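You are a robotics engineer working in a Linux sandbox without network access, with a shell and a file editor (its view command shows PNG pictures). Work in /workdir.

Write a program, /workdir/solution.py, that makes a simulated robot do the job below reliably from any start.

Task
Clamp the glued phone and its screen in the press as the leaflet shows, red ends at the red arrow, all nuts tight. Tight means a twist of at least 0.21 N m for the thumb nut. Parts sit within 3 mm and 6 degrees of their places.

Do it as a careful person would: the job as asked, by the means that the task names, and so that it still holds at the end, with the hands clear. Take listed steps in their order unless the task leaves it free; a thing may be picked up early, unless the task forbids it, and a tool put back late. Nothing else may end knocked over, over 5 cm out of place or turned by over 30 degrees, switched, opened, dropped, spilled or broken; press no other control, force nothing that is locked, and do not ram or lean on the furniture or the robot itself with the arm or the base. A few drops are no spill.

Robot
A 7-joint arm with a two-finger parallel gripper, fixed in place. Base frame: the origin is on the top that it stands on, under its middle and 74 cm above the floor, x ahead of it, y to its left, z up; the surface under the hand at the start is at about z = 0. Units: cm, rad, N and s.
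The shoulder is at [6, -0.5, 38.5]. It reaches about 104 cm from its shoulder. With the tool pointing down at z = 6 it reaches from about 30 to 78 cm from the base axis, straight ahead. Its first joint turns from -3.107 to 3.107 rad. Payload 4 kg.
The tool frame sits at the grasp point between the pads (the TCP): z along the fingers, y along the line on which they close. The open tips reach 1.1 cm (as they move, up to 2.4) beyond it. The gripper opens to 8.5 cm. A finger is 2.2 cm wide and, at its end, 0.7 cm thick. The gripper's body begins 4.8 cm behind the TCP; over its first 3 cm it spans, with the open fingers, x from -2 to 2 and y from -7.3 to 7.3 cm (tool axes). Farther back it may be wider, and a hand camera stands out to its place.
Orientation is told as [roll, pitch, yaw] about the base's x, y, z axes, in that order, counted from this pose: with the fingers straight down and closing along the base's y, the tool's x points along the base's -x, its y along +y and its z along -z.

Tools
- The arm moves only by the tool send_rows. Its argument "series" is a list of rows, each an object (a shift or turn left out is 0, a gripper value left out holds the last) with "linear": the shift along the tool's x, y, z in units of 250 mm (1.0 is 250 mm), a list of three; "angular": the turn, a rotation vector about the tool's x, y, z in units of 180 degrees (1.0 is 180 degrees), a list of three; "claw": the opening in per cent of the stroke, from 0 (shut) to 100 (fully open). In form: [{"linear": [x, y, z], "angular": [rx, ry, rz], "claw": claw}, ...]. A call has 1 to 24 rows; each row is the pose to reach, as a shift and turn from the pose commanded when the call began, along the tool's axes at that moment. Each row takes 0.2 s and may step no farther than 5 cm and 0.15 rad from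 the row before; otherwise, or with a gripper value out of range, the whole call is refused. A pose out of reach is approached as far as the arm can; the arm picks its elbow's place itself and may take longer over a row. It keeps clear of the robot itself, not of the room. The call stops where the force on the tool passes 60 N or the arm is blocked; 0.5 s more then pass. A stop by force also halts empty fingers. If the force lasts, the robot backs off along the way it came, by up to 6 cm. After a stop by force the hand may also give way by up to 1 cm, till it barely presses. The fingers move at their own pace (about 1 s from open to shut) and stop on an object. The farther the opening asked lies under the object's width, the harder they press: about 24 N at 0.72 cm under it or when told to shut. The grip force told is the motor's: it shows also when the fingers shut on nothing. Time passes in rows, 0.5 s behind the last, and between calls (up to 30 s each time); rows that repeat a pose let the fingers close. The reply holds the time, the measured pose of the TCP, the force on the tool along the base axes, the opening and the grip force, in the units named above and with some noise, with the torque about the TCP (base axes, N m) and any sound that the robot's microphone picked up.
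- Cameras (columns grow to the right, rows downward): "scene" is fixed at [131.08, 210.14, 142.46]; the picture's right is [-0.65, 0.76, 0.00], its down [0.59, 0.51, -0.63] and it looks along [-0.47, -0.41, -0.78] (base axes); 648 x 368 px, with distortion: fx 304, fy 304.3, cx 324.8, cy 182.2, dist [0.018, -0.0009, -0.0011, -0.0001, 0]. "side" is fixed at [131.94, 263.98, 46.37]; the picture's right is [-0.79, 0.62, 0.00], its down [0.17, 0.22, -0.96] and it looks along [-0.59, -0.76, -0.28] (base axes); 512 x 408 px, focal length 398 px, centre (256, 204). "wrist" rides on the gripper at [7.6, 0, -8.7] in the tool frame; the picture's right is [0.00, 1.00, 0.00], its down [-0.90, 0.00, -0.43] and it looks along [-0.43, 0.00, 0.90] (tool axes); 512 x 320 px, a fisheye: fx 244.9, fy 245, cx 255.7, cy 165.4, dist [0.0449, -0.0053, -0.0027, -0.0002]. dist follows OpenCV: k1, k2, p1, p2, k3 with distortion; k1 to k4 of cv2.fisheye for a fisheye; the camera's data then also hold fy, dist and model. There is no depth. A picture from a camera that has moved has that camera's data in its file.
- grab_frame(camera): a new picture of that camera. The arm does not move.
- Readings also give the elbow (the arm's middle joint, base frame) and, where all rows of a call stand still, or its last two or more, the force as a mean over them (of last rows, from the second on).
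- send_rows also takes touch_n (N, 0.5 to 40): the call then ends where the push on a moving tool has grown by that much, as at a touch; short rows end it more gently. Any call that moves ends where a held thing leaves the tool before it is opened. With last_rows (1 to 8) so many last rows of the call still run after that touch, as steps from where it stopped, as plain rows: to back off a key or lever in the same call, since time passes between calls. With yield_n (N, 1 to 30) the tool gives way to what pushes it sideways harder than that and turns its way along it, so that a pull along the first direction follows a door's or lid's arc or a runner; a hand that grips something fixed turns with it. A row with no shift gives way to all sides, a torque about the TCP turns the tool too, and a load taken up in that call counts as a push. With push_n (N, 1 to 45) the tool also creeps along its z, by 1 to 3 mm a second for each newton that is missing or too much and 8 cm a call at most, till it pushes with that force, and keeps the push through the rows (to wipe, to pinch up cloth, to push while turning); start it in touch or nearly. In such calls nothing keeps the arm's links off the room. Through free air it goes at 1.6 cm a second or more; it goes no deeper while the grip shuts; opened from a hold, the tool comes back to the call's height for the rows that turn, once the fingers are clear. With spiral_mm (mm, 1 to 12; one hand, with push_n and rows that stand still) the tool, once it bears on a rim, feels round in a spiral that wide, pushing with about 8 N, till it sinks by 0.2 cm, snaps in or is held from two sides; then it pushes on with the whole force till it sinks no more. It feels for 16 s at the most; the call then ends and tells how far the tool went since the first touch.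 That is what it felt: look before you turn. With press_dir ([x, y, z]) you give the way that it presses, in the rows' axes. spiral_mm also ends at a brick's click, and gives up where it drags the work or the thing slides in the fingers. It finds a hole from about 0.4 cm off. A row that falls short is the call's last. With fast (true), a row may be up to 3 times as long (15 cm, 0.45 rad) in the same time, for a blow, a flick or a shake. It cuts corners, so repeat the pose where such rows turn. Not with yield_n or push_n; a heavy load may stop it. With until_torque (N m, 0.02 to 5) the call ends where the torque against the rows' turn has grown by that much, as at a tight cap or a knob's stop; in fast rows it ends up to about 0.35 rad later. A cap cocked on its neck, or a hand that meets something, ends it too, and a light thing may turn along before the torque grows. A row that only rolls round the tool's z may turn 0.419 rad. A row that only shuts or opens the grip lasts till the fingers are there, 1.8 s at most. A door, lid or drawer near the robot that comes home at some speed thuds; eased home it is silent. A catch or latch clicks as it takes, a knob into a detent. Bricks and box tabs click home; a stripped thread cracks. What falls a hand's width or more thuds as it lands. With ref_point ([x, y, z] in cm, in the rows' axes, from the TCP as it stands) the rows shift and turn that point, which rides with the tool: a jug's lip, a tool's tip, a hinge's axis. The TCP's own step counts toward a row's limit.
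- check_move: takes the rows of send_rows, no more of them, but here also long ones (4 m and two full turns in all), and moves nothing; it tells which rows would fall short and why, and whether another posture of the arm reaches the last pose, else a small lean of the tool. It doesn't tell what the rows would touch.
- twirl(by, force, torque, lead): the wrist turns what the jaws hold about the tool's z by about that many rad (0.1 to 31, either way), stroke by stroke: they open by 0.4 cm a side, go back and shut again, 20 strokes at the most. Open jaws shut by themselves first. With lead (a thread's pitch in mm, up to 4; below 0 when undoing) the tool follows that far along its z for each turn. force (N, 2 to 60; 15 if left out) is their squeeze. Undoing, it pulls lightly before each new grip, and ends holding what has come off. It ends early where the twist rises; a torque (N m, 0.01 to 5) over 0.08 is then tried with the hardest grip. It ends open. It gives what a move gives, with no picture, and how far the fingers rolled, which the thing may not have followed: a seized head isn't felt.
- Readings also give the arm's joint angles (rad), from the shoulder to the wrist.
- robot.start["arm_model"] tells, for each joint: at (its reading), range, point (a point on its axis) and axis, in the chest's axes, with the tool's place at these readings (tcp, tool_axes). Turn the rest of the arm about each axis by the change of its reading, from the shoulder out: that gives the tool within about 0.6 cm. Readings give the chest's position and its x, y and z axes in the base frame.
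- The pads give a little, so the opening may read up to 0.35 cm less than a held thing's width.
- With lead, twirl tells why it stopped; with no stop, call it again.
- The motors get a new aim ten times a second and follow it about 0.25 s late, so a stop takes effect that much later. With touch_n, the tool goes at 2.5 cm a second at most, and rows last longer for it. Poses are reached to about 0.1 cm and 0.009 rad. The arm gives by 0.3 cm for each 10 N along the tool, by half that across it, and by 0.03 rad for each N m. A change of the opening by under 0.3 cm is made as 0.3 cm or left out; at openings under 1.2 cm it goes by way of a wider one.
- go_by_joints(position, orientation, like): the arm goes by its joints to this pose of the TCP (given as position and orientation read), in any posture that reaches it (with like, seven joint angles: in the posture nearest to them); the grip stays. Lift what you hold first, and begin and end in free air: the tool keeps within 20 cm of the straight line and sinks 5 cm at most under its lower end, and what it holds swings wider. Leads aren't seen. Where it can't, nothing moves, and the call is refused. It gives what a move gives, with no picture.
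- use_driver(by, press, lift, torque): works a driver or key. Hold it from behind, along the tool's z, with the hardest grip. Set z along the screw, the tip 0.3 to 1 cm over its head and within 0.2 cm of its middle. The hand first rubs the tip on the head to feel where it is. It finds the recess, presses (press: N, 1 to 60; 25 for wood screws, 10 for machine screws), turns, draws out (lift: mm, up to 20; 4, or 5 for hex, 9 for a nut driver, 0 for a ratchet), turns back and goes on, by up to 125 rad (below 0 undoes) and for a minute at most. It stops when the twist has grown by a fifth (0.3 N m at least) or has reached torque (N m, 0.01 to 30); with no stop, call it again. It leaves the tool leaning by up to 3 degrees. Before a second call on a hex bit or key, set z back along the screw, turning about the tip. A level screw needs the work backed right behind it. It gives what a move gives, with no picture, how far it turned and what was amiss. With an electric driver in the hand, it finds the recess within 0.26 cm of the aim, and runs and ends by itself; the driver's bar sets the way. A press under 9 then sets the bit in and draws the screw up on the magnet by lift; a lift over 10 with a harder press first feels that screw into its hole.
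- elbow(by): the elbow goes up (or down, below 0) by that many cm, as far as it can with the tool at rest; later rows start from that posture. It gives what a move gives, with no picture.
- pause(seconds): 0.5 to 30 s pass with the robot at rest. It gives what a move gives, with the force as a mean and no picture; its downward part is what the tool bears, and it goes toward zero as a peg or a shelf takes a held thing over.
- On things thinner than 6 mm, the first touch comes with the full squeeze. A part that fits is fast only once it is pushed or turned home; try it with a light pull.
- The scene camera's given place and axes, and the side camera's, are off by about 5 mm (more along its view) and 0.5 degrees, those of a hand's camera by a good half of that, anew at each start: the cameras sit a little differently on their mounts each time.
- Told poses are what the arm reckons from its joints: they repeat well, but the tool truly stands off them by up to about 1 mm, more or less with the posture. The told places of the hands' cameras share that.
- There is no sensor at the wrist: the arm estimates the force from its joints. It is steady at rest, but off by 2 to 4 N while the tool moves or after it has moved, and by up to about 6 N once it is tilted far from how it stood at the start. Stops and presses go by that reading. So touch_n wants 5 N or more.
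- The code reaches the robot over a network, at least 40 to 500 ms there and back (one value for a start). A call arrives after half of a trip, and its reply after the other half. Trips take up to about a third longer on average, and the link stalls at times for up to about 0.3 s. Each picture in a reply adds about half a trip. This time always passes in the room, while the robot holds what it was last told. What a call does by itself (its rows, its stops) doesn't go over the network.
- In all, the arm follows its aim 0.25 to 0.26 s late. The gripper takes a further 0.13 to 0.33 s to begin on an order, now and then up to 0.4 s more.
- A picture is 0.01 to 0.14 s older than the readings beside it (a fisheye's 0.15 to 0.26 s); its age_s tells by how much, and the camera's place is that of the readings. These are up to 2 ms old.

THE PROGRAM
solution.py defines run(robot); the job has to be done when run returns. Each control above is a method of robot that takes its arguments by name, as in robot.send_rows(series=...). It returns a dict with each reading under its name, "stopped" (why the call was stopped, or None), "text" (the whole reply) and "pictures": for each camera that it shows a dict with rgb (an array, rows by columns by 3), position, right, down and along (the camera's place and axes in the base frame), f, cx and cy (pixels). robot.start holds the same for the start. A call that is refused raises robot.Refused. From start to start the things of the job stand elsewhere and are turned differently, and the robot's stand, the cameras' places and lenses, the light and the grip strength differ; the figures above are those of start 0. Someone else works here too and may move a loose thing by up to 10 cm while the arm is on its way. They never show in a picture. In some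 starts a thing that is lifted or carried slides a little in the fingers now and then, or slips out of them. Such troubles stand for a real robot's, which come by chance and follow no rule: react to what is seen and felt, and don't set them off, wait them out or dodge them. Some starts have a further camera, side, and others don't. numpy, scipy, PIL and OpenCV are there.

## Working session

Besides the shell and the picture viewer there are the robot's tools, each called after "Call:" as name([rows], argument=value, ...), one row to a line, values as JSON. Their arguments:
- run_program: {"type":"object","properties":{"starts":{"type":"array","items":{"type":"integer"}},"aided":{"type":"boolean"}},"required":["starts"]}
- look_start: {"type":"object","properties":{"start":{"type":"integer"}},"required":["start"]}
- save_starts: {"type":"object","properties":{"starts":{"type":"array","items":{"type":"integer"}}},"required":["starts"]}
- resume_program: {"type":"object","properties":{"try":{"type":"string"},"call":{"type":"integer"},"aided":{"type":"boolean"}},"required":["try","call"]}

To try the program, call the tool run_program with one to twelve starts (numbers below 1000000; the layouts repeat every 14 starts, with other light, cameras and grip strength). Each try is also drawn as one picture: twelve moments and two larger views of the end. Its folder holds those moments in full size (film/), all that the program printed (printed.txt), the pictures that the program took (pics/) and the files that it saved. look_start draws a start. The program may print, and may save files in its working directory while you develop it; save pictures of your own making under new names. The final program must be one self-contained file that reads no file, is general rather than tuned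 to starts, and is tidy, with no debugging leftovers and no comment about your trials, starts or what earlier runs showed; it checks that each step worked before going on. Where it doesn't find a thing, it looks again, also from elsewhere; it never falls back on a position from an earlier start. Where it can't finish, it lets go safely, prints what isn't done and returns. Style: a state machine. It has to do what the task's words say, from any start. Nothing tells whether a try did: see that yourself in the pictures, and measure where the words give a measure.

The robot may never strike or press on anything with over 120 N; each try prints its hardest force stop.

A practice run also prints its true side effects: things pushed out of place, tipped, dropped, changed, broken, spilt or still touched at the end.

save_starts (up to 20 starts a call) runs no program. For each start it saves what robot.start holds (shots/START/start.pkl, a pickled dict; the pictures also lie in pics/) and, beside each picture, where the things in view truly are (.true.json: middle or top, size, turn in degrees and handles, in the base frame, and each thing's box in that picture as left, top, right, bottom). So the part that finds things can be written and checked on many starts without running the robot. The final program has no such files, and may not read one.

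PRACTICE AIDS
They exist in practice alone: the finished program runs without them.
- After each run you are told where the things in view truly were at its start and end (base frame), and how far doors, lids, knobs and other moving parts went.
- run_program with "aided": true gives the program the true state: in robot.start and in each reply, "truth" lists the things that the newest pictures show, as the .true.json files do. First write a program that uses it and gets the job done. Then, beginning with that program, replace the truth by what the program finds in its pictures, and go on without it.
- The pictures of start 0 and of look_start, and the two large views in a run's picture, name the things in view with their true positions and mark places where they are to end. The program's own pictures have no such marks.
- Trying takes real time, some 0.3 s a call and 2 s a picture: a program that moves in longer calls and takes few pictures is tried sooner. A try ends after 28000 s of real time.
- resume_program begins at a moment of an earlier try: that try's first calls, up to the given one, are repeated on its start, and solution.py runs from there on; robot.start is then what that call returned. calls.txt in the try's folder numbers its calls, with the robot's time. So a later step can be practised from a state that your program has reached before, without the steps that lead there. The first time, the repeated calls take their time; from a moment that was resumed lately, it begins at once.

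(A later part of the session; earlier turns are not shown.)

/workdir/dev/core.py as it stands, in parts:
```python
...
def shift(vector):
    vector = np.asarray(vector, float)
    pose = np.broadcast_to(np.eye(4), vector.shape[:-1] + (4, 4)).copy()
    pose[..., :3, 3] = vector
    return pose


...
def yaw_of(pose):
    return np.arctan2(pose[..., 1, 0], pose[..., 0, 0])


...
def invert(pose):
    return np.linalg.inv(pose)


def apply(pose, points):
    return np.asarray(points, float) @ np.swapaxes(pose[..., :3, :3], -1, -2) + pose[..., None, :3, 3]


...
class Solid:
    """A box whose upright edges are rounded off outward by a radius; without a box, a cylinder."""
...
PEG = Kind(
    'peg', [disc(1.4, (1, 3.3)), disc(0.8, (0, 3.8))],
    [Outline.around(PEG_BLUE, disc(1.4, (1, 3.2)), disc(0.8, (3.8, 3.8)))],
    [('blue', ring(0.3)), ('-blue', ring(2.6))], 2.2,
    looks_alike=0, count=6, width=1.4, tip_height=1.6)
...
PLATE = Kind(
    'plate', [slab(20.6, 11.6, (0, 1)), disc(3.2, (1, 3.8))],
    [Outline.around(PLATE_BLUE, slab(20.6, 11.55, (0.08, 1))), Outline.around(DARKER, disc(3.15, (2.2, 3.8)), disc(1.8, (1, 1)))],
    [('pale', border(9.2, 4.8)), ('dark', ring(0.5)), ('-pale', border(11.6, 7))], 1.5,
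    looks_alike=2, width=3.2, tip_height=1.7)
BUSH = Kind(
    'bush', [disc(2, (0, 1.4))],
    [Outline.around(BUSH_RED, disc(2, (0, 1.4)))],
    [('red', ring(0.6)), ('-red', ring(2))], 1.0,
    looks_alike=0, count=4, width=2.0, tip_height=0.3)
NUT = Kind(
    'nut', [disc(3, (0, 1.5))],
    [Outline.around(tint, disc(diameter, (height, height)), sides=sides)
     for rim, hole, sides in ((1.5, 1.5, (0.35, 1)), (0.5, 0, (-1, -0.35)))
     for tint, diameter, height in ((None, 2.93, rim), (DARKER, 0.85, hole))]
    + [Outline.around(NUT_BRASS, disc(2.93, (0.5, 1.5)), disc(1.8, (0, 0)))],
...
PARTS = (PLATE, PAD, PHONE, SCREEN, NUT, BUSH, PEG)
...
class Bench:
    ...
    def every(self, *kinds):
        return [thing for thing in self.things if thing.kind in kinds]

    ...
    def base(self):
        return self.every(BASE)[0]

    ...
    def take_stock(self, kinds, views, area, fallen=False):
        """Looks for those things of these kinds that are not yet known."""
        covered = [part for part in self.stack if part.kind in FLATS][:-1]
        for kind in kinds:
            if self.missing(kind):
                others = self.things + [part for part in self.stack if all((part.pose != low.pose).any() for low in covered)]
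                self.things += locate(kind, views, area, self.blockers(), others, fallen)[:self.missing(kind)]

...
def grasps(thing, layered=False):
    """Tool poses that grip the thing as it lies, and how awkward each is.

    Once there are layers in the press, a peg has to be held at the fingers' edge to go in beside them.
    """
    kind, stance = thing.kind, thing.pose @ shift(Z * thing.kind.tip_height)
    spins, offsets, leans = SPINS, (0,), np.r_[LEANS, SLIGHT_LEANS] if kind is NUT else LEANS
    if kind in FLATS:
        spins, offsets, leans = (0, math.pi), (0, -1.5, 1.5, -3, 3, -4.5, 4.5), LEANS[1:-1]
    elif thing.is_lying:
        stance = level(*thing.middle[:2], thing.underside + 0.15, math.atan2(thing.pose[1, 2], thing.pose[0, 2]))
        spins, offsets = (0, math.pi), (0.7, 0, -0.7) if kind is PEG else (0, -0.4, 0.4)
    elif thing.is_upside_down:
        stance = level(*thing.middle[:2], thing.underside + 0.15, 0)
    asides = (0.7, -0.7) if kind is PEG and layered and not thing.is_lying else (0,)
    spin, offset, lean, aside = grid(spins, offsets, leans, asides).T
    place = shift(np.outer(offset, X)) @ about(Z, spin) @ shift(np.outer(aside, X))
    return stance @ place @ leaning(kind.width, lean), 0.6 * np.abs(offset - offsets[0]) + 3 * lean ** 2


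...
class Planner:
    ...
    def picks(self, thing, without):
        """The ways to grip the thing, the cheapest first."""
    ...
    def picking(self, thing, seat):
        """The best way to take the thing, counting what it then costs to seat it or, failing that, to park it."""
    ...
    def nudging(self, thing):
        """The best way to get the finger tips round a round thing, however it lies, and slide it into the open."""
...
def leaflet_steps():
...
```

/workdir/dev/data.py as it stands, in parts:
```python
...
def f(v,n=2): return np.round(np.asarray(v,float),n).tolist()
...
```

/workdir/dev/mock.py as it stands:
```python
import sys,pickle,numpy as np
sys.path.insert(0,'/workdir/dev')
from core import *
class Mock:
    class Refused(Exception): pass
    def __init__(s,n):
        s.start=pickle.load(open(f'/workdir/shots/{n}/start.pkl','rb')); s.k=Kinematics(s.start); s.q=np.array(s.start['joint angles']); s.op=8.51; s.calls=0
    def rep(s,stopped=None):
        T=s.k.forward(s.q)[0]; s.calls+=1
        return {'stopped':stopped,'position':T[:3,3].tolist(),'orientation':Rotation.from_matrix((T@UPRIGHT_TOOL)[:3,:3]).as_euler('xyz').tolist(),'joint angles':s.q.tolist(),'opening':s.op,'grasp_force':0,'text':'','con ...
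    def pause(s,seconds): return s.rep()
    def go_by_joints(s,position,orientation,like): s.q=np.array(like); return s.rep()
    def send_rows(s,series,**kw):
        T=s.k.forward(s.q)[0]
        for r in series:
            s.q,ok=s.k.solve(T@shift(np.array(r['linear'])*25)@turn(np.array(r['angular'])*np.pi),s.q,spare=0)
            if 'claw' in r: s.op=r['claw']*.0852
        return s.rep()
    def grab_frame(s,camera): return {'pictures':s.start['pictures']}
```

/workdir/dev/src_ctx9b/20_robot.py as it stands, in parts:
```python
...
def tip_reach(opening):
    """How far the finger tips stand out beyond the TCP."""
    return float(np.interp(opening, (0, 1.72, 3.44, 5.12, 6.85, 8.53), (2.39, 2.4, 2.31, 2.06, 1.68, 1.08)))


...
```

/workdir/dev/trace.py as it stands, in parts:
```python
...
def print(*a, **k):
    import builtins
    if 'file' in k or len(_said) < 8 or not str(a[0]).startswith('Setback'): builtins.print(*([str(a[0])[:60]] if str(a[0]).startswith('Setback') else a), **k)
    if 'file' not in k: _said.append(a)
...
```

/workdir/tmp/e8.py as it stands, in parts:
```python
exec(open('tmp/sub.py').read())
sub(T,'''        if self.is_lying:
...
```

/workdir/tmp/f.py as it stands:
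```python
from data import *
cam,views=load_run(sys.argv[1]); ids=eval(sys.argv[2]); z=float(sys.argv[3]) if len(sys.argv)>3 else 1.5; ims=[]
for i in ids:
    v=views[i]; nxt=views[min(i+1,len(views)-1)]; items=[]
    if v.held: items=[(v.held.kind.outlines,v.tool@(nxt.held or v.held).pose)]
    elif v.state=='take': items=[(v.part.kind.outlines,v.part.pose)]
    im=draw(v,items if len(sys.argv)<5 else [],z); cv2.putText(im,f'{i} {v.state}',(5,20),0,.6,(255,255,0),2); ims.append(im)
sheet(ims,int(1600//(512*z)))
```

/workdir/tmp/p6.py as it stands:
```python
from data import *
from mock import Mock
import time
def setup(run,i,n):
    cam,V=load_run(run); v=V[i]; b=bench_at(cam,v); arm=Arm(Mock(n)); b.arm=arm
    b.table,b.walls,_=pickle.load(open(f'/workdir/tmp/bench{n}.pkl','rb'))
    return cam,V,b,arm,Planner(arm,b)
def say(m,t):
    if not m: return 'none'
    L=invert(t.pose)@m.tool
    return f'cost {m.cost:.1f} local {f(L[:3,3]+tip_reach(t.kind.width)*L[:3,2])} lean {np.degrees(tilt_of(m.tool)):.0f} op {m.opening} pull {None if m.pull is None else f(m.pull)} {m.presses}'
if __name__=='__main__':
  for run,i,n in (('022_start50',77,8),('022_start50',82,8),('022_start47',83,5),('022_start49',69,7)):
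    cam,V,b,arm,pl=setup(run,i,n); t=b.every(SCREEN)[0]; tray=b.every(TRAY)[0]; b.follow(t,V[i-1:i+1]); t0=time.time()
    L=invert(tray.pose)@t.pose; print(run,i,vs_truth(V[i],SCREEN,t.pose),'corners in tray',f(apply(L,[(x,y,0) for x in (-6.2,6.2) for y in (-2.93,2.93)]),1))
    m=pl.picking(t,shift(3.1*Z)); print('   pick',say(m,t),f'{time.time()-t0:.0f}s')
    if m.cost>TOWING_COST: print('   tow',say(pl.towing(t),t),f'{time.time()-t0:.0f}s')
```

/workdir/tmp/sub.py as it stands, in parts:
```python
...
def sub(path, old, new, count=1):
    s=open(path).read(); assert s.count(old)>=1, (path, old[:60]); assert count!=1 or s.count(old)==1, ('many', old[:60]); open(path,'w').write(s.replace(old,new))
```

```bash
cd /workdir && cat >> tmp/q21.py <<'EOF'
t=b.every(NUT)[0] if False else None
EOF
cat > tmp/q22.py <<'EOF'
import sys; sys.path.insert(0,'tmp')
from p6 import *
cam,V,b,arm,pl=setup('027_start76',175,6)
vs=V[175:178]; area=Solid(shift([50.9,4.4,0]),(22,22,20))
b.take_stock(PARTS,vs,area,fallen=True)
print('base',f(b.base.middle),np.degrees(yaw_of(b.base.pose)))
print([(p.kind.name,f(p.middle,1)) for p in b.stack if p.kind in (NUT,PLATE,BUSH)])
for t in b.every(NUT):
    print(f(t.middle),f(t.pose[:3,2]),'local',f(apply(invert(b.base.pose),[t.middle])[0]), f(b.base.pose[:3,:3].T@t.pose[:3,2]),t.is_lying,t.underside)
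    t0=time.time(); m=pl.nudging(t); print('nudge',say(m,t),m and f(m.tool[:3,2]),time.time()-t0)
    pickle.dump((t.pose),open('tmp/nut76.pkl','wb'))
EOF
./py tmp/q22.py; ./py tmp/f.py 027_start76 "[175,176,177]" 1
```

```text
base [40.28, -5.46, 0.61] -146.11944650557504
[('plate', [40.3, -5.5, 4.8]), ('bush', [45.2, 3.3, 6.0]), ('bush', [35.3, -14.2, 6.0]), ('bush', [50.3, -4.2, 6.0]), ('bush', [30.3, -6.7, 6.0]), ('nut', [45.2, 3.3, 7.4]), ('nut', [35.3, -14.2, 7.4]), ('nut', [50.3, -4.2, 7.5])]
[47.54, 4.2, 1.34] [0.75, 0.5, 0.43] local [-11.41, -3.97, 1.43] [-0.9, 0.0, 0.43] True -0.15707354324563827
nudge none Move(cost=inf, tool=None, way=None, joints=None, opening=0.0, pull=None, presses=False) 11.176369190216064
```

View /workdir/tmp/a.png

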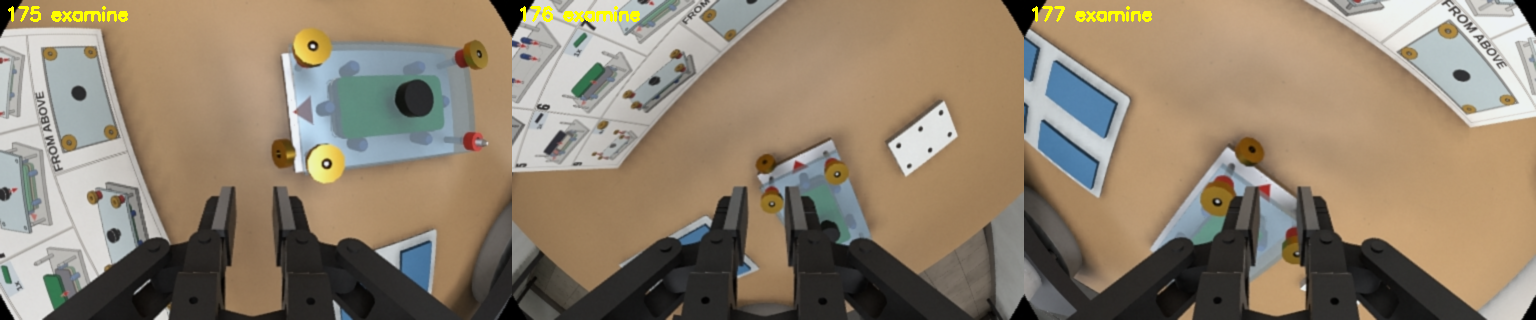

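```bash
cd /workdir && cat > tmp/e9.py <<'EOF'
exec(open('tmp/sub.py').read())
sub(P,"(0.7, 0, -0.7) if kind is PEG else (0, -0.4, 0.4)","(0.7, 0, -0.7) if kind is PEG else (0, -0.4, 0.4, -0.9, 0.9)")
EOF
python3 tmp/e9.py && python3 dev/build.py dev/trace.py && cat > tmp/q22.py <<'EOF'
import sys; sys.path.insert(0,'tmp')
from p6 import *
cam,V,b,arm,pl=setup('027_start76',175,6)
vs=V[175:178]; area=Solid(shift([50.9,4.4,0]),(22,22,20))
b.take_stock(PARTS,vs,area,fallen=True)
for t in b.every(NUT):
    print(f(t.middle),f(t.pose[:3,2]),'local',f(apply(invert(b.base.pose),[t.middle])[0]), f(b.base.pose[:3,:3].T@t.pose[:3,2]),t.is_lying,t.underside)
    ms=pl.picks(t,t); print(len(ms))
    for m in ms[:8]: print('  ',say(m,t),f(b.base.pose[:3,:3].T@m.tool[:3,2]),f(apply(invert(b.base.pose)@m.tool,[tip_reach(3)*Z])[0]))
    t0=time.time(); m=pl.picking(t,leaflet_steps()[-1].seat); print(say(m,t),m and f(m.tool[:3,2]),time.time()-t0)
EOF
./py tmp/q22.py; cat dev/src/20_robot.py
```

```text
[47.54, 4.2, 1.34] [0.75, 0.5, 0.43] local [-11.41, -3.97, 1.43] [-0.9, 0.0, 0.43] True -0.15707354324563827
78
   cost 2.7 local [1.28, -0.06, 0.83] lean 12 op 4.9 pull None False [0.21, -0.0, -0.98] [-12.03, -3.97, 0.31]
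   cost 2.8 local [1.38, -0.07, 0.88] lean 8 op 4.9 pull None False [0.14, -0.0, -0.99] [-12.12, -3.97, 0.23]
   cost 2.8 local [1.28, -0.06, 0.83] lean 12 op 4.9 pull None False [0.21, -0.0, -0.98] [-12.03, -3.97, 0.31]
   cost 2.9 local [1.38, -0.07, 0.88] lean 8 op 4.9 pull None False [0.14, -0.0, -0.99] [-12.12, -3.97, 0.23]
   cost 2.9 local [1.28, -0.06, 0.83] lean 12 op 4.9 pull None False [0.21, -0.0, -0.98] [-12.03, -3.97, 0.31]
   cost 3.0 local [1.28, -0.06, 0.83] lean 12 op 4.9 pull None False [0.21, -0.0, -0.98] [-12.03, -3.97, 0.31]
   cost 3.0 local [1.38, -0.07, 0.88] lean 8 op 4.9 pull None False [0.14, -0.0, -0.99] [-12.12, -3.97, 0.23]
   cost 3.0 local [1.28, -0.06, 0.83] lean 12 op 4.9 pull None False [0.21, -0.0, -0.98] [-12.03, -3.97, 0.31]
cost 12.7 local [1.28, -0.06, 0.83] lean 12 op 4.9 pull None False [-0.17, -0.12, -0.98] 6.206398010253906
# ---------------------------------------------------------------------------- the robot's body

STROKE = 8.52
STAND = [
    Solid.span((-9.1, 11.9), (-13, 21.5), (7, 10)),
    Solid.rod(0, 0, (0, 7), 12),
    Solid.rod(6, 0, (10, 43), 4.7),
    Solid.rod(-6, 17, (10, 11.5), 4.5),
    Solid.rod(-6, 17, (10, 88), 2.6),
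    Solid.rod(-3.5, 19, (77, 89), 7),
]


def tip_reach(opening):
    """How far the finger tips stand out beyond the TCP."""
    return float(np.interp(opening, (0, 1.72, 3.44, 5.12, 6.85, 8.53), (2.39, 2.4, 2.31, 2.06, 1.68, 1.08)))


def finger_solids(opening):
    inner, tip = opening / 2, tip_reach(opening)
    links = [(1.1, inner, inner + 0.7, tip - 3.75, tip),
             (0.8, inner, inner + 1.3, tip - 4.0, tip - 0.55),
             (1.55, inner, inner + 2.0, tip - 5.0, tip - 3.7),
             (2.0, inner * 0.8, min(7.7, inner + 3.6), tip - 6.0, tip - 4.3),
             (2.0, inner * 0.5, min(7.7, inner + 5.0), -5.6, tip - 5.6)]
    return [Solid.span((-x, x), (side * y0, side * y1), (z0, z1)) for x, y0, y1, z0, z1 in links for side in (-1, 1)]


PALM = [
    Solid.span((-2.2, 2.2), (-7.5, 7.5), (-10.5, -5.0)),
    Solid.rod(0, 0, (-18, -8.5), 4.5),
    Solid.span((-6.0, -3), (-2.2, 2.2), (-12.7, -8.3)),
    Solid.span((3.7, 10.4), (-2.3, 2.3), (-13.2, -8.2)),
    Solid.span((3.5, 8.6), (-5, 5), (-17.8, -13.9)),
]


def finger_tips(opening):
    return np.vstack([solid.corners() for solid in finger_solids(opening)[:2]])


def hand_height(tools, opening):
    """How high the hand is at its lowest, the finger tips apart."""
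    corners = np.vstack([solid.corners() for solid in finger_solids(opening)[4:] + PALM])
    return (tools[:, 2, :3] @ corners.T).min(1) + tools[:, 2, 3]


class Kinematics:
    """The seven joints as screws, with a shoulder-elbow-wrist formula to start the solving from."""

    def __init__(self, start):
        model = start['arm_model']
        chest = shift(start['chest position'])
        chest[:3, :3] = Rotation.from_matrix(np.array(start['chest axes']).T).as_matrix()
        tool = shift(model['tcp'])
        tool[:3, :3] = Rotation.from_matrix(np.array(model['tool_axes']).T).as_matrix()
        self.low, self.high = np.array(model['range']).T
        self.axes, self.points = unit(np.array(model['axis'])) @ chest[:3, :3].T, apply(chest, model['point'])
        self.tool = chest @ tool
        self.tool, self.axes, self.points = self.forward(-np.array(model['at']))
        self.shoulder = np.r_[self.points[0, :2], self.points[1, 2]]
        self.lengths = np.diff([*self.points[1::2, 2], self.tool[2, 3]])

    def forward(self, joints):
        """The tool's pose, and each joint's axis and a point on it."""
        pose, axes, points = shift(np.zeros(joints.shape[:-1] + (3,))), [], []
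        for axis, point, angle in zip(self.axes, self.points, np.moveaxis(joints, -1, 0)):
            axes.append(pose[..., :3, :3] @ axis)
            points.append(pose[..., :3, :3] @ point + pose[..., :3, 3])
            screw = np.zeros((4, 4))
            screw[:3, :3] = np.cross(np.eye(3), axis)
            screw[:3, 3] = np.cross(point, axis)
            angle = np.asarray(angle)[..., None, None]
            pose = pose @ (np.eye(4) + np.sin(angle) * screw + (1 - np.cos(angle)) * (screw @ screw))
        return pose @ self.tool, np.stack(axes, -2), np.stack(points, -2)

    def posture(self, tools, swivel):
        """Rough joint angles, with the elbow swung out by swivel."""
        upper, lower, hand = self.lengths
        wrist = tools[:, :3, 3] - hand * tools[:, :3, 2] - self.shoulder
        elbow = np.arccos(np.clip((norm(wrist) ** 2 - upper ** 2 - lower ** 2) / (2 * upper * lower), -1, 0.99))
        lean = np.arccos(unit(wrist)[:, 2]) - np.arctan2(lower * np.sin(elbow), upper + lower * np.cos(elbow))
        arm = turn(unit(wrist) * np.reshape(swivel, (-1, 1))) @ about(Z, np.arctan2(wrist[:, 1], wrist[:, 0])) @ about(Y, lean)
        rest = np.swapaxes((arm @ about(Y, elbow))[:, :3, :3], 1, 2) @ tools[:, :3, :3] @ self.tool[:3, :3].T

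        def split(m):
            return np.arctan2(m[:, 1, 2], m[:, 0, 2]), np.arccos(np.clip(m[:, 2, 2], -1, 1)), np.arctan2(m[:, 2, 1], -m[:, 2, 0])

        (a, b, c), (d, e, f) = split(arm), split(rest)
        return np.stack([a, b, -c, elbow, -d, e, -f], -1)

    def solve(self, tools, joints, steps=4, spare=0.05):
        """Joint angles for the tool poses, starting from those given, and which of them reach."""
        for step in range(steps + 1):
            joints = np.clip(joints, self.low + spare, self.high - spare)
            poses, axes, points = self.forward(joints)
            error = np.concatenate([tools[..., :3, 3] - poses[..., :3, 3], 30 * rotation_of(tools @ invert(poses))], -1)
            if step < steps:
                columns = np.concatenate([np.cross(axes, poses[..., None, :3, 3] - points), 30 * axes], -1)
                gram = np.swapaxes(columns, -1, -2) @ columns + np.eye(6)
                change = (columns @ np.linalg.solve(gram, error[..., None]))[..., 0]
                joints = joints + change / np.maximum(1, np.abs(change).max(-1, keepdims=True) / 0.4)
        return joints, norm(error) < 0.15

    def beads(self, joints):
        """Spheres that cover the upper arm, the forearm and the wrist."""
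        tools, _, points = self.forward(joints)
        knots = np.stack([points[..., 1, :], points[..., 3, :], points[..., 5, :], tools[..., :3, 3] - 18 * tools[..., :3, 2]], -2)
        places = np.r_[np.linspace(0.45, 1, 6), np.linspace(1, 2, 8)[1:], np.linspace(2, 3, 4)[1:]]
        radii = np.interp(places, (0.45, 1, 1.4, 2, 3), (5.5, 7.5, 5.2, 6.2, 4.8))
        return np.maximum(1 - np.abs(places[:, None] - np.arange(4)), 0) @ knots, radii


class Space:
    """Tells how near the hand, with what it holds, and the arm come to the things around."""

    def __init__(self, kinematics, solids, opening, load=()):
        self.kinematics, self.solids = kinematics, solids
        self.hand = finger_solids(opening) + PALM + list(load)
        self.hand_beads = np.vstack([solid.beads(2.5) for solid in self.hand])
        self.thin = np.vstack([solid.beads(0.8 if solid.radius else 2.5) for solid in solids if max(solid.half) < 25])

    def hand_gap(self, tools, far=4.0):
        """The least distance, up to far, for each tool pose."""
        gaps = np.full(len(tools), far)
        centres = tools[:, :3, 3] - 5 * tools[:, :3, 2]
        beads = apply(tools, self.hand_beads[:, :3])
        for solid in self.solids:
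            near = solid.distance(centres) < 17 + far
            if near.any() and solid.extent[:2].max() > 1.2:
                gaps[near] = np.minimum(gaps[near], (solid.distance(beads[near]) - self.hand_beads[:, 3]).min(1))
        index, bead = np.nonzero(norm(centres[:, None] - self.thin[:, :3]) < 17 + far)
        local = np.einsum('nji,nj->ni', tools[index, :3, :3], self.thin[bead, :3] - tools[index, :3, 3])
        for solid in self.hand:
            np.minimum.at(gaps, index, solid.distance(local) - self.thin[bead, 3])
        return gaps

    def arm_gap(self, joints):
        beads, radii = self.kinematics.beads(joints)
        return np.min([(solid.distance(beads) - radii).min(-1) for solid in self.solids if max(solid.half) > 1.2], axis=0)

    def gap(self, joints):
        return np.minimum(self.hand_gap(self.kinematics.forward(joints)[0]), self.arm_gap(joints))
```

```bash
cd /workdir && cat dev/src/40_camera.py dev/src/45_fit.py; cat dev/x_flip.py; cat dev/trace.py
```

```text
# ---------------------------------------------------------------------------- the wrist camera

TABLE_COLOUR = np.array([1.22, 1.0, 0.75])


def ramp(values, zero, one):
    return np.clip((values - zero) / (one - zero), 0, 1)


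def told_place(picture):
    axes = np.stack([picture['right'], picture['down'], picture['along']], 1)
    return shift(picture['position']) @ turn(Rotation.from_matrix(axes).as_rotvec())


class Camera:
    """The fisheye lens, its place on the hand and its colour balance."""

    def __init__(self, picture, tool):
        self.focal = np.array([picture['f'], picture['fy']])
        self.centre = np.array([picture['cx'], picture['cy']])
        self.bend = np.r_[picture['dist'][::-1], 1]
        self.size = np.array(picture['rgb'].shape[1::-1])
        self.mount = invert(tool) @ told_place(picture)
        self.correction = np.eye(4)
        self.gain = TABLE_COLOUR / (185, 148, 105)
        self.masks = {}

    def pixels(self, points):
        """Where points in the camera's own frame show."""
        off = np.maximum(norm(points[..., :2]), 1e-9)
        angle = np.minimum(np.arctan2(off, points[..., 2]), 1.6)
        return points[..., :2] * (angle * np.polyval(self.bend, angle ** 2) / off)[..., None] * self.focal + self.centre

    @cached_property
    def rays(self):
        """Where the pixels of a picture of half the size look, in the camera's own frame."""
        flat = (grid(*(np.arange(0.5, size, 2) for size in self.size[::-1]))[:, ::-1] - self.centre) / self.focal
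        angles = np.linspace(0, 1.5, 100)
        angle = np.interp(norm(flat), angles * np.polyval(self.bend, angles ** 2), angles)
        return np.c_[unit(flat) * np.sin(angle)[:, None], np.cos(angle)]

    def mask(self, opening):
        """1 where the picture shows the room, 0 on the fingers and outside the lens's circle."""
        key = round(opening, 1), self.correction.tobytes()
        if key not in self.masks:
            circle = cv2.circle(np.zeros(self.size[::-1], np.uint8), self.centre.astype(int).tolist(), int(1.1 * self.focal[0]), 1, -1)
            hand = finger_solids(opening) + [PALM[0].moved(shift([-0.4, 0, -0.1]))]
            self.masks[key] = self.uncovered(hand) * cv2.erode(circle, np.ones((9, 9)), borderValue=0)
        return self.masks[key]

    def uncovered(self, solids):
        """1 where the picture is clear of these solids, which ride with the tool."""
        eye = self.mount @ self.correction
        hidden = np.any([solid.hides(eye[:3, 3], apply(eye, 50 * self.rays)) for solid in solids], axis=0)
        mask = cv2.resize(np.float32(~hidden).reshape(self.size[1] // 2, -1), self.size.tolist(), interpolation=cv2.INTER_NEAREST)
        return cv2.erode(mask, np.ones((7, 7)))

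    def balance(self, views):
        """Scales the colours so that the table's wood gets its known colour."""
        colours = np.vstack([view.rgb[view.mask > 0][::7] for view in views]).astype(float)
        red, green, blue = colours.T
        warmth = (red - blue) / (red + blue + 1)
        wood = colours[(warmth > 0.19) & (warmth < 0.42) & (np.abs(2 * green - red - blue) < 0.4 * (red - blue)) & (red > 60)]
        unclipped = wood[wood[:, 0] < 0.96 * np.percentile(red, 99.5)]
        if len(unclipped) > 500:
            tint = np.median(unclipped / unclipped[:, 1:2], 0)
            self.gain = TABLE_COLOUR / (tint * np.median(wood[:, 1]))


def sample(image, pixels):
    """The image's values at pixel positions of any shape, 0 outside."""
    flat = pixels.reshape(-1, 2).astype(np.float32)
    padded = np.resize(flat, (-(-len(flat) // 1024), 1024, 2))
    values = cv2.remap(image, padded, None, cv2.INTER_LINEAR)
    return values.reshape((-1,) + image.shape[2:])[:len(flat)].reshape(pixels.shape[:-1] + image.shape[2:])


class View:
    """One picture, with the place that it was taken from."""

    def __init__(self, camera, picture, tool, opening):
        self.camera, self.tool, self.opening = camera, tool, opening
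        self.rgb, self.told = picture['rgb'], told_place(picture)
        self.mask = camera.mask(opening)

    @property
    def eye(self):
        return self.told @ self.camera.correction

    def without(self, load):
        """The same picture with what the hand holds left out."""
        view = copy.copy(self)
        view.mask = self.mask * self.camera.uncovered(load)
        return view

    def pixels(self, points):
        eye = self.eye
        return self.camera.pixels((points - eye[:3, 3]) @ eye[:3, :3])

    def shows(self, points, blockers=()):
        seen = sample(self.mask, self.pixels(points)) > 0.99
        for solid in blockers:
            seen &= ~solid.hides(self.eye[:3, 3], points)
        return seen

    @cached_property
    def colours(self):
        return cv2.GaussianBlur(self.rgb.astype(np.float32), (0, 0), 0.6) * self.camera.gain.astype(np.float32)

    @cached_property
    def shades(self):
        """How well each pixel fits each named colour, from 0 to 1."""
        red, green, blue = np.moveaxis(self.colours + 0.03, -1, 0)
        u, v = np.log(red / green), np.log(green / blue)
        neutral = ramp(np.abs(u), 0.14, 0.08) * ramp(np.abs(v), 0.2, 0.13)
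        return {
            'wood': ramp(np.abs(u - 0.2), 0.22, 0.12) * ramp(v, 0.12, 0.19) * ramp(v, 0.55, 0.4),
            'blue': ramp(v, -0.32, -0.44),
            'navy': ramp(v, -0.03, -0.1),
            'red': ramp(u, 0.38, 0.6) * ramp(v, 0.5, 0.35),
            'green': ramp(u, -0.3, -0.55) * ramp(v, 0.1, 0.25),
            'brass': ramp(v - u, 0.17, 0.35) * ramp(u, -0.2, -0.1),
            'pale': neutral * ramp(green, 0.5, 0.7),
            'dark': ramp(green, 0.62, 0.42),
        }


# ---------------------------------------------------------------------------- measuring by outlines

BLUER, REDDER, PALER, DARKER = (-1, 0, 1), (1, -1, 0), (0, 0, 1), (0, -0.6, 0)
# The following tints are little swayed by the part's own shading.
PEG_BLUE, PAD_GREEN, PLATE_BLUE = (-0.5, -0.55, 0.45), (-0.7, 1.1, -0.7), (-2.5, 1.5, 1)
BUSH_RED, NUT_BRASS = (0.46, -1, 0), (1, 0, -1.6)
GLARE = 0.4  # by so many pixels an outline may show too wide or too narrow all round


@dataclass
class Outline:
    """Points whose convex hull shows as an edge. The tint tells inside from outside; without it, any change does."""
    points: np.ndarray
    tint: tuple = None
    sides: tuple = (-1, 1)  # from where it shows: 1 is from the thing's top, -1 from its underside

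    @classmethod
    def around(cls, tint, *solids, sides=(-1, 1)):
        return cls(np.vstack([solid.skin() for solid in solids]), tint, sides)

    def moved(self, pose):
        return Outline(apply(pose, self.points), self.tint, self.sides)

    def trace(self, eye):
        """Points along the edge as it shows from the eye, some three pixels apart."""
        rays = self.points - eye
        ahead = unit(rays.mean(0))
        across = unit(np.cross(ahead, np.eye(3)[np.abs(ahead).argmin()]))
        flat = rays @ np.c_[across, np.cross(ahead, across)] / np.maximum(rays @ ahead, 0.1)[:, None]
        hull = cv2.convexHull(flat.astype(np.float32), returnPoints=False).ravel()
        loop = rays[np.r_[hull, hull[0]]]
        along = np.r_[0, np.cumsum(norm(np.diff(unit(loop), axis=0)))]
        places = np.linspace(0, along[-1], int(np.clip(along[-1] / 0.012, 10, 120)), endpoint=False)
        return [eye + np.stack([np.interp(places + nudge, along, axis) for axis in loop.T], 1) for nudge in (1e-4, 1e-3)]


def find_edges(view, pose, outlines, blockers, reach):
    """Rows of: a point on an outline, its normal, the pixel where the edge is, how clear it is, which outline."""
    eye, rows = view.eye[:3, 3], [np.zeros((0, 9))]
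    for index, outline in enumerate(outlines):
        if not outline.sides[0] <= unit(eye - pose[:3, 3]) @ pose[:3, 2] <= outline.sides[1]:
            continue
        placed = outline.moved(pose)
        points, ahead = placed.trace(eye)
        pixels = view.pixels(points)
        normals = unit(view.pixels(ahead) - pixels)[:, ::-1] * (1, -1)
        normals *= np.sign((normals * (pixels - pixels.mean(0))).sum())
        span = max(reach * view.camera.focal[0] / norm(points - eye).mean(), 1.5)
        offsets = np.arange(-round(2 * span) - 3, round(2 * span) + 4) / 2
        lines = pixels[:, None] + offsets[:, None] * normals[:, None]
        colours = sample(view.colours, lines)
        steps = colours[:, :-4] - colours[:, 4:]
        steps = norm(steps) / 1.5 if outline.tint is None else steps @ outline.tint
        steps *= sample(view.mask, lines[:, 2:-2]) > 0.99
        peaks = (steps[:, 1:-1] >= steps[:, :-2]) & (steps[:, 1:-1] > steps[:, 2:])
        best = (peaks * steps[:, 1:-1].clip(0, 0.35) / (1 + (offsets[3:-3] / span) ** 2)).argmax(1)
        before, peak, after = (steps[np.arange(len(best)), best + k] for k in range(3))
        offset = offsets[best + 3] + np.clip(0.25 * (after - before) / np.maximum(2 * peak - before - after, 1e-6), -0.3, 0.3)
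        clear = ramp(peak, 0.04, 0.14) * peaks[np.arange(len(best)), best]
        found = np.c_[apply(invert(pose), points), normals, pixels + offset[:, None] * normals, clear, np.full(len(clear), index)]
        rows.append(found[view.shows(points, blockers)])
    return np.vstack(rows)


def twist(values):
    return shift(values[:3]) @ turn(values[3:])


def fit(outlines, pose, views, slack, blockers=(), reach=0.6, frame=None, camera_slack=(0,) * 6):
    """Lays the outlines on the pictures' edges; returns the pose and the share of the edges that bear it out.

    The slack tells how far the pose may be off, along and about the axes of the frame. With camera_slack,
    the camera's place on the hand is measured as well.
    """
    frame = shift(pose[:3, 3]) if frame is None else frame
    camera, scales = views[0].camera, np.r_[slack, camera_slack]
    local, correction, values = invert(frame) @ pose, camera.correction, np.zeros(12)

    def settle(values):
        camera.correction = correction @ twist(values[6:] * scales[6:])
        return frame @ twist(values[:6] * scales[:6]) @ local

    def misses(values):
        placed = settle(values)
        return np.concatenate([((view.pixels(apply(placed, rows[:, :3])) - rows[:, 5:7]) * rows[:, 3:5]).sum(1)
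                               for view, rows in zip(views, edges)])

    for span in (reach, reach, reach / 2, reach / 4, 0.1, 0.05):
        edges = [find_edges(view, settle(values), outlines, blockers, span) for view in views]
        (clear, owner), miss = np.vstack(edges)[:, 7:].T, misses(values)
        if clear.sum() < 6:
            settle(0 * values)
            return pose, 0.0
        slopes = np.stack([(misses(values + 1e-3 * step) - miss) * 1e3 if scale else 0 * miss
                           for step, scale in zip(np.eye(12), scales)], 1)
        slopes = np.c_[slopes, GLARE * (owner[:, None] == np.arange(len(outlines)))]
        unknowns = np.r_[values, np.zeros(len(outlines))]
        for _ in range(5):
            spread = max(0.5, 1.5 * np.median(np.abs(miss[clear > 0])))
            weights = clear / (1 + (miss / spread) ** 2) ** 2 / (1 + spread ** 2)
            change = -np.linalg.solve(slopes.T * weights @ slopes + np.eye(len(unknowns)), slopes.T @ (weights * miss) + unknowns)
            unknowns, miss = unknowns + change, miss + slopes @ change
        values = unknowns[:12]
    return settle(values), float((clear * (np.abs(miss) < 1)).sum() / max(len(clear), 12))


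import dataclasses
def _prepare(j):
    real, todo, phase, true_outlines = j.choose, [], [0], NUT.outlines
    j.leaflet = j.leaflet[-4:-3]; j.planner.sliding = lambda home: Move(); j.screw = lambda: j.let_go()
    def choose():
        b = j.bench
        if j.doubts: return j.examine
        if todo:
            todo.pop(); j.effort = 0; j.planner.failed = []; return j.fetch(b.every(SCREEN))
        if phase[0] == 0:
            nuts = sorted(b.every(NUT), key=lambda p: abs(j.arm.radius(p.middle) - HANDY)); NUT.count = 1
            other = dataclasses.replace(NUT, name='nut2')
            for n in nuts[1:]: n.kind = other
            flip = shift(1.5 * Z) @ about(X, math.pi)
            NUT.outlines = [Outline(apply(flip, o.points), o.tint, (-o.sides[1], -o.sides[0])) for o in true_outlines]
            nuts[0].pose = nuts[0].upended().pose; phase[0] = 1; _P('MIRRORED')
            j.leaflet = [min(leaflet_steps()[-4:], key=lambda s: abs(j.arm.radius((b.base.pose @ s.seat)[:3, 3]) - HANDY))]
        elif phase[0] == 1 and b.every(NUT) and b.every(NUT)[0].pose[2, 2] > 0.9:
            NUT.outlines = true_outlines; phase[0] = 2; _P('RESTORED'); j.effort = 0
        return real()
    j.choose = choose
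PATIENCE = 35
import pickle, time, traceback
_log = open('log.txt', 'w'); _views = []; _job = [None]; _state = ['']; _t0 = time.time()
def _P(*a): print(*a, file=_log, flush=True)
_said = []
def print(*a, **k):
    import builtins
    if 'file' in k or len(_said) < 8 or not str(a[0]).startswith('Setback'): builtins.print(*([str(a[0])[:60]] if str(a[0]).startswith('Setback') else a), **k)
    if 'file' not in k: _said.append(a)
def _f(v, n=2): return np.round(np.asarray(v, float), n).tolist()
_NAMES = {'base': 'press base', 'peg': 'stop peg', 'pad': 'silicone pad', 'phone': 'glued phone', 'screen': 'new screen', 'plate': 'clear press plate', 'bush': 'spring bush', 'nut': 'thumb nut'}
_truth = [None]; _H = dict(base=8.2, peg=3.8, pad=1, phone=.7, screen=.3, plate=3.8, bush=1.4, nut=1.5)
def _vs_truth(kind, pose):
    ts = [t for t in _truth[0] or [] if t['name'] == _NAMES.get(kind.name)]
    if not ts: return ''
    c = apply(pose, [[0, 0, _H[kind.name] / 2]])[0]; t = min(ts, key=lambda t: norm(c - t['centre']))
    return f"err {_f(c - t['centre'])} yaw {0 if kind.is_round else (math.degrees(yaw_of(pose)) - t['yaw'] + 90) % 180 - 90:.1f} tilt {math.degrees(tilt_of(pose)):.1f}/{t['tilt']}"
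class _Robot:
    def __init__(s, r): s._r = r; s.start = r.start; s.Refused = r.Refused; s.n = 0
    def __getattr__(s, name):
        def call(**k):
            s.n += 1
            try: r = getattr(s._r, name)(**k)
            except s._r.Refused as e: _P(f'  #{s.n}', name, 'REFUSED', e, _f(_job[0].arm.joints), '->', _f(k.get('like', [])), _f(k.get('position', []), 1)); raise
            if name == 'grab_frame': _truth[0] = r.get('truth'); s.picture = r['pictures'][k['camera']]
            elif name != 'pause':
                opts = {a: b for a, b in k.items() if a not in ('series', 'position', 'orientation', 'like', 'press_dir')}
                if 'series' in k and 'claw' in k['series'][0]: opts['claw'] = round(k['series'][0]['claw'])
                if name != 'go_by_joints' or r.get('stopped') or _VERBOSE:
                    _P(f'  #{s.n}', name, opts or '', 't', round(r.get('time_s', 0)), _f(r.get('position', [])), 'F', _f(r.get('contact_force', []), 0), 'g', r.get('grasp_force'), 'op', r.get('opening'), r.get('stopped') or '', *([r.get('fingers rolled'), r.get('strokes'), _f(r['ft_torque']), _f(r['orientation'], 3), _f(r['joint angles'], 2)] if name == 'twirl' else []))
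                for key in r:
                    if key not in _keys and not key.startswith('stopped'): _keys.add(key); _P('   KEY', key, str(r[key])[:80])
                    if ('sound' in key or 'hear' in key or 'micro' in key) and r[key]: _P('   SOUND', r[key])
                if 'short' in r.get('text', ''): _P('   TEXT', r['text'][:400].replace('\n', ' | '))
            return r
        return call
_VERBOSE = False; _keys = {'truth', 'text', 'pictures'}
_fit = fit
def fit(outlines, pose, views, slack, *a, **k):
    p, s = _fit(outlines, pose, views, slack, *a, **k)
    if _state[0] not in ('survey', 'calibrate', 'search', 'examine') or 'camera_slack' in k and s > 0.5:
        kind = next(x for x in FIXTURES + PARTS if x.outlines[0].tint is outlines[0].tint and x.outlines[0].points.shape == outlines[0].points.shape and np.allclose(x.outlines[0].points[:, ::2], outlines[0].points[:, ::2]))
        _P(f'  fit {kind.name} v{len(_views) - 1}x{len(views)} s={s:.2f} d={_f(p[:3, 3] - pose[:3, 3])} r={_f(np.degrees(rotation_of(p @ invert(pose))), 1)} z={p[2, 3]:.2f}', _vs_truth(kind, p), *([_f(views[0].camera.correction[:3, 3]), _f(np.degrees(rotation_of(views[0].camera.correction)))] if 'camera_slack' in k else []))
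    return p, s
_look = Bench.look
def _look2(self):
    v = _look(self); j = _job[0]
    _views.append(dict(picture=self.arm.robot.picture, tool=v.tool, opening=v.opening, joints=self.arm.joints, truth=_truth[0], state=_state[0], call=self.arm.robot.n, correction=self.camera.correction, gain=self.camera.gain,
                       things=[(t.kind.name, t.pose) for t in self.things], seated=[(t.kind.name, t.pose) for t in self.seated], held=self.held and (self.held.kind.name, self.held.pose), part=j.part and (j.part.kind.name, j.part.pose)))
    return v
Bench.look = _look2
def _wrap(name):
    f = getattr(Job, name)
    def g(self, *a):
        _state[0] = name; _P(f'{name.upper()} #{self.arm.robot.n} {self.steps[0].kind.name if self.steps else ""} left {len(self.steps)} ({time.time() - _t0:.0f}s)', *a)
        before = list(self.bench.things); r = f(self, *a)
        if name in ('choose', 'carry', 'park', 'reach_nut') and self.move and getattr(r, '__name__', '') not in ('choose', 'examine', 'tighten', 'reach_nut', 'search'): _P(f'  move cost {self.move.cost:.1f} at {_f(self.move.tool[:3, 3], 1)} lean {math.degrees(tilt_of(self.move.tool)):.0f} q {_f(self.move.joints, 1)}', '' if self.move.pull is None else f'pull {_f(self.move.pull, 1)}')
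        if name in ('examine', 'search'): _P('  things', [(t.kind.name, _f(t.middle, 1), round(math.degrees(tilt_of(t.pose))), _vs_truth(t.kind, t.pose)) for t in self.bench.things if t not in before])
        if name in ('calibrate', 'examine', 'search'): _P('  missing', {k.name: self.bench.missing(k) for k in FIXTURES + PARTS if self.bench.missing(k)}, 'walls', len(self.bench.walls), 'seated', len(self.bench.seated), 'unchecked' * bool(self.unchecked))
        return r
    setattr(Job, name, g)
for _n in 'survey calibrate choose take carry park seat screw confirm after_setback search drag slide_press tighten reach_nut recover finish give_up unscrew examine reopen'.split():
    if hasattr(Job, _n): _wrap(_n)
def run(robot):
    r = _Robot(robot); j = _job[0] = Job(r)
    if '_prepare' in globals(): _prepare(j)
    try: j.run()
    except Exception: _P(traceback.format_exc()); print(traceback.format_exc()[-600:])
    finally: pickle.dump(dict(views=_views), open('views.pkl', 'wb'))
```

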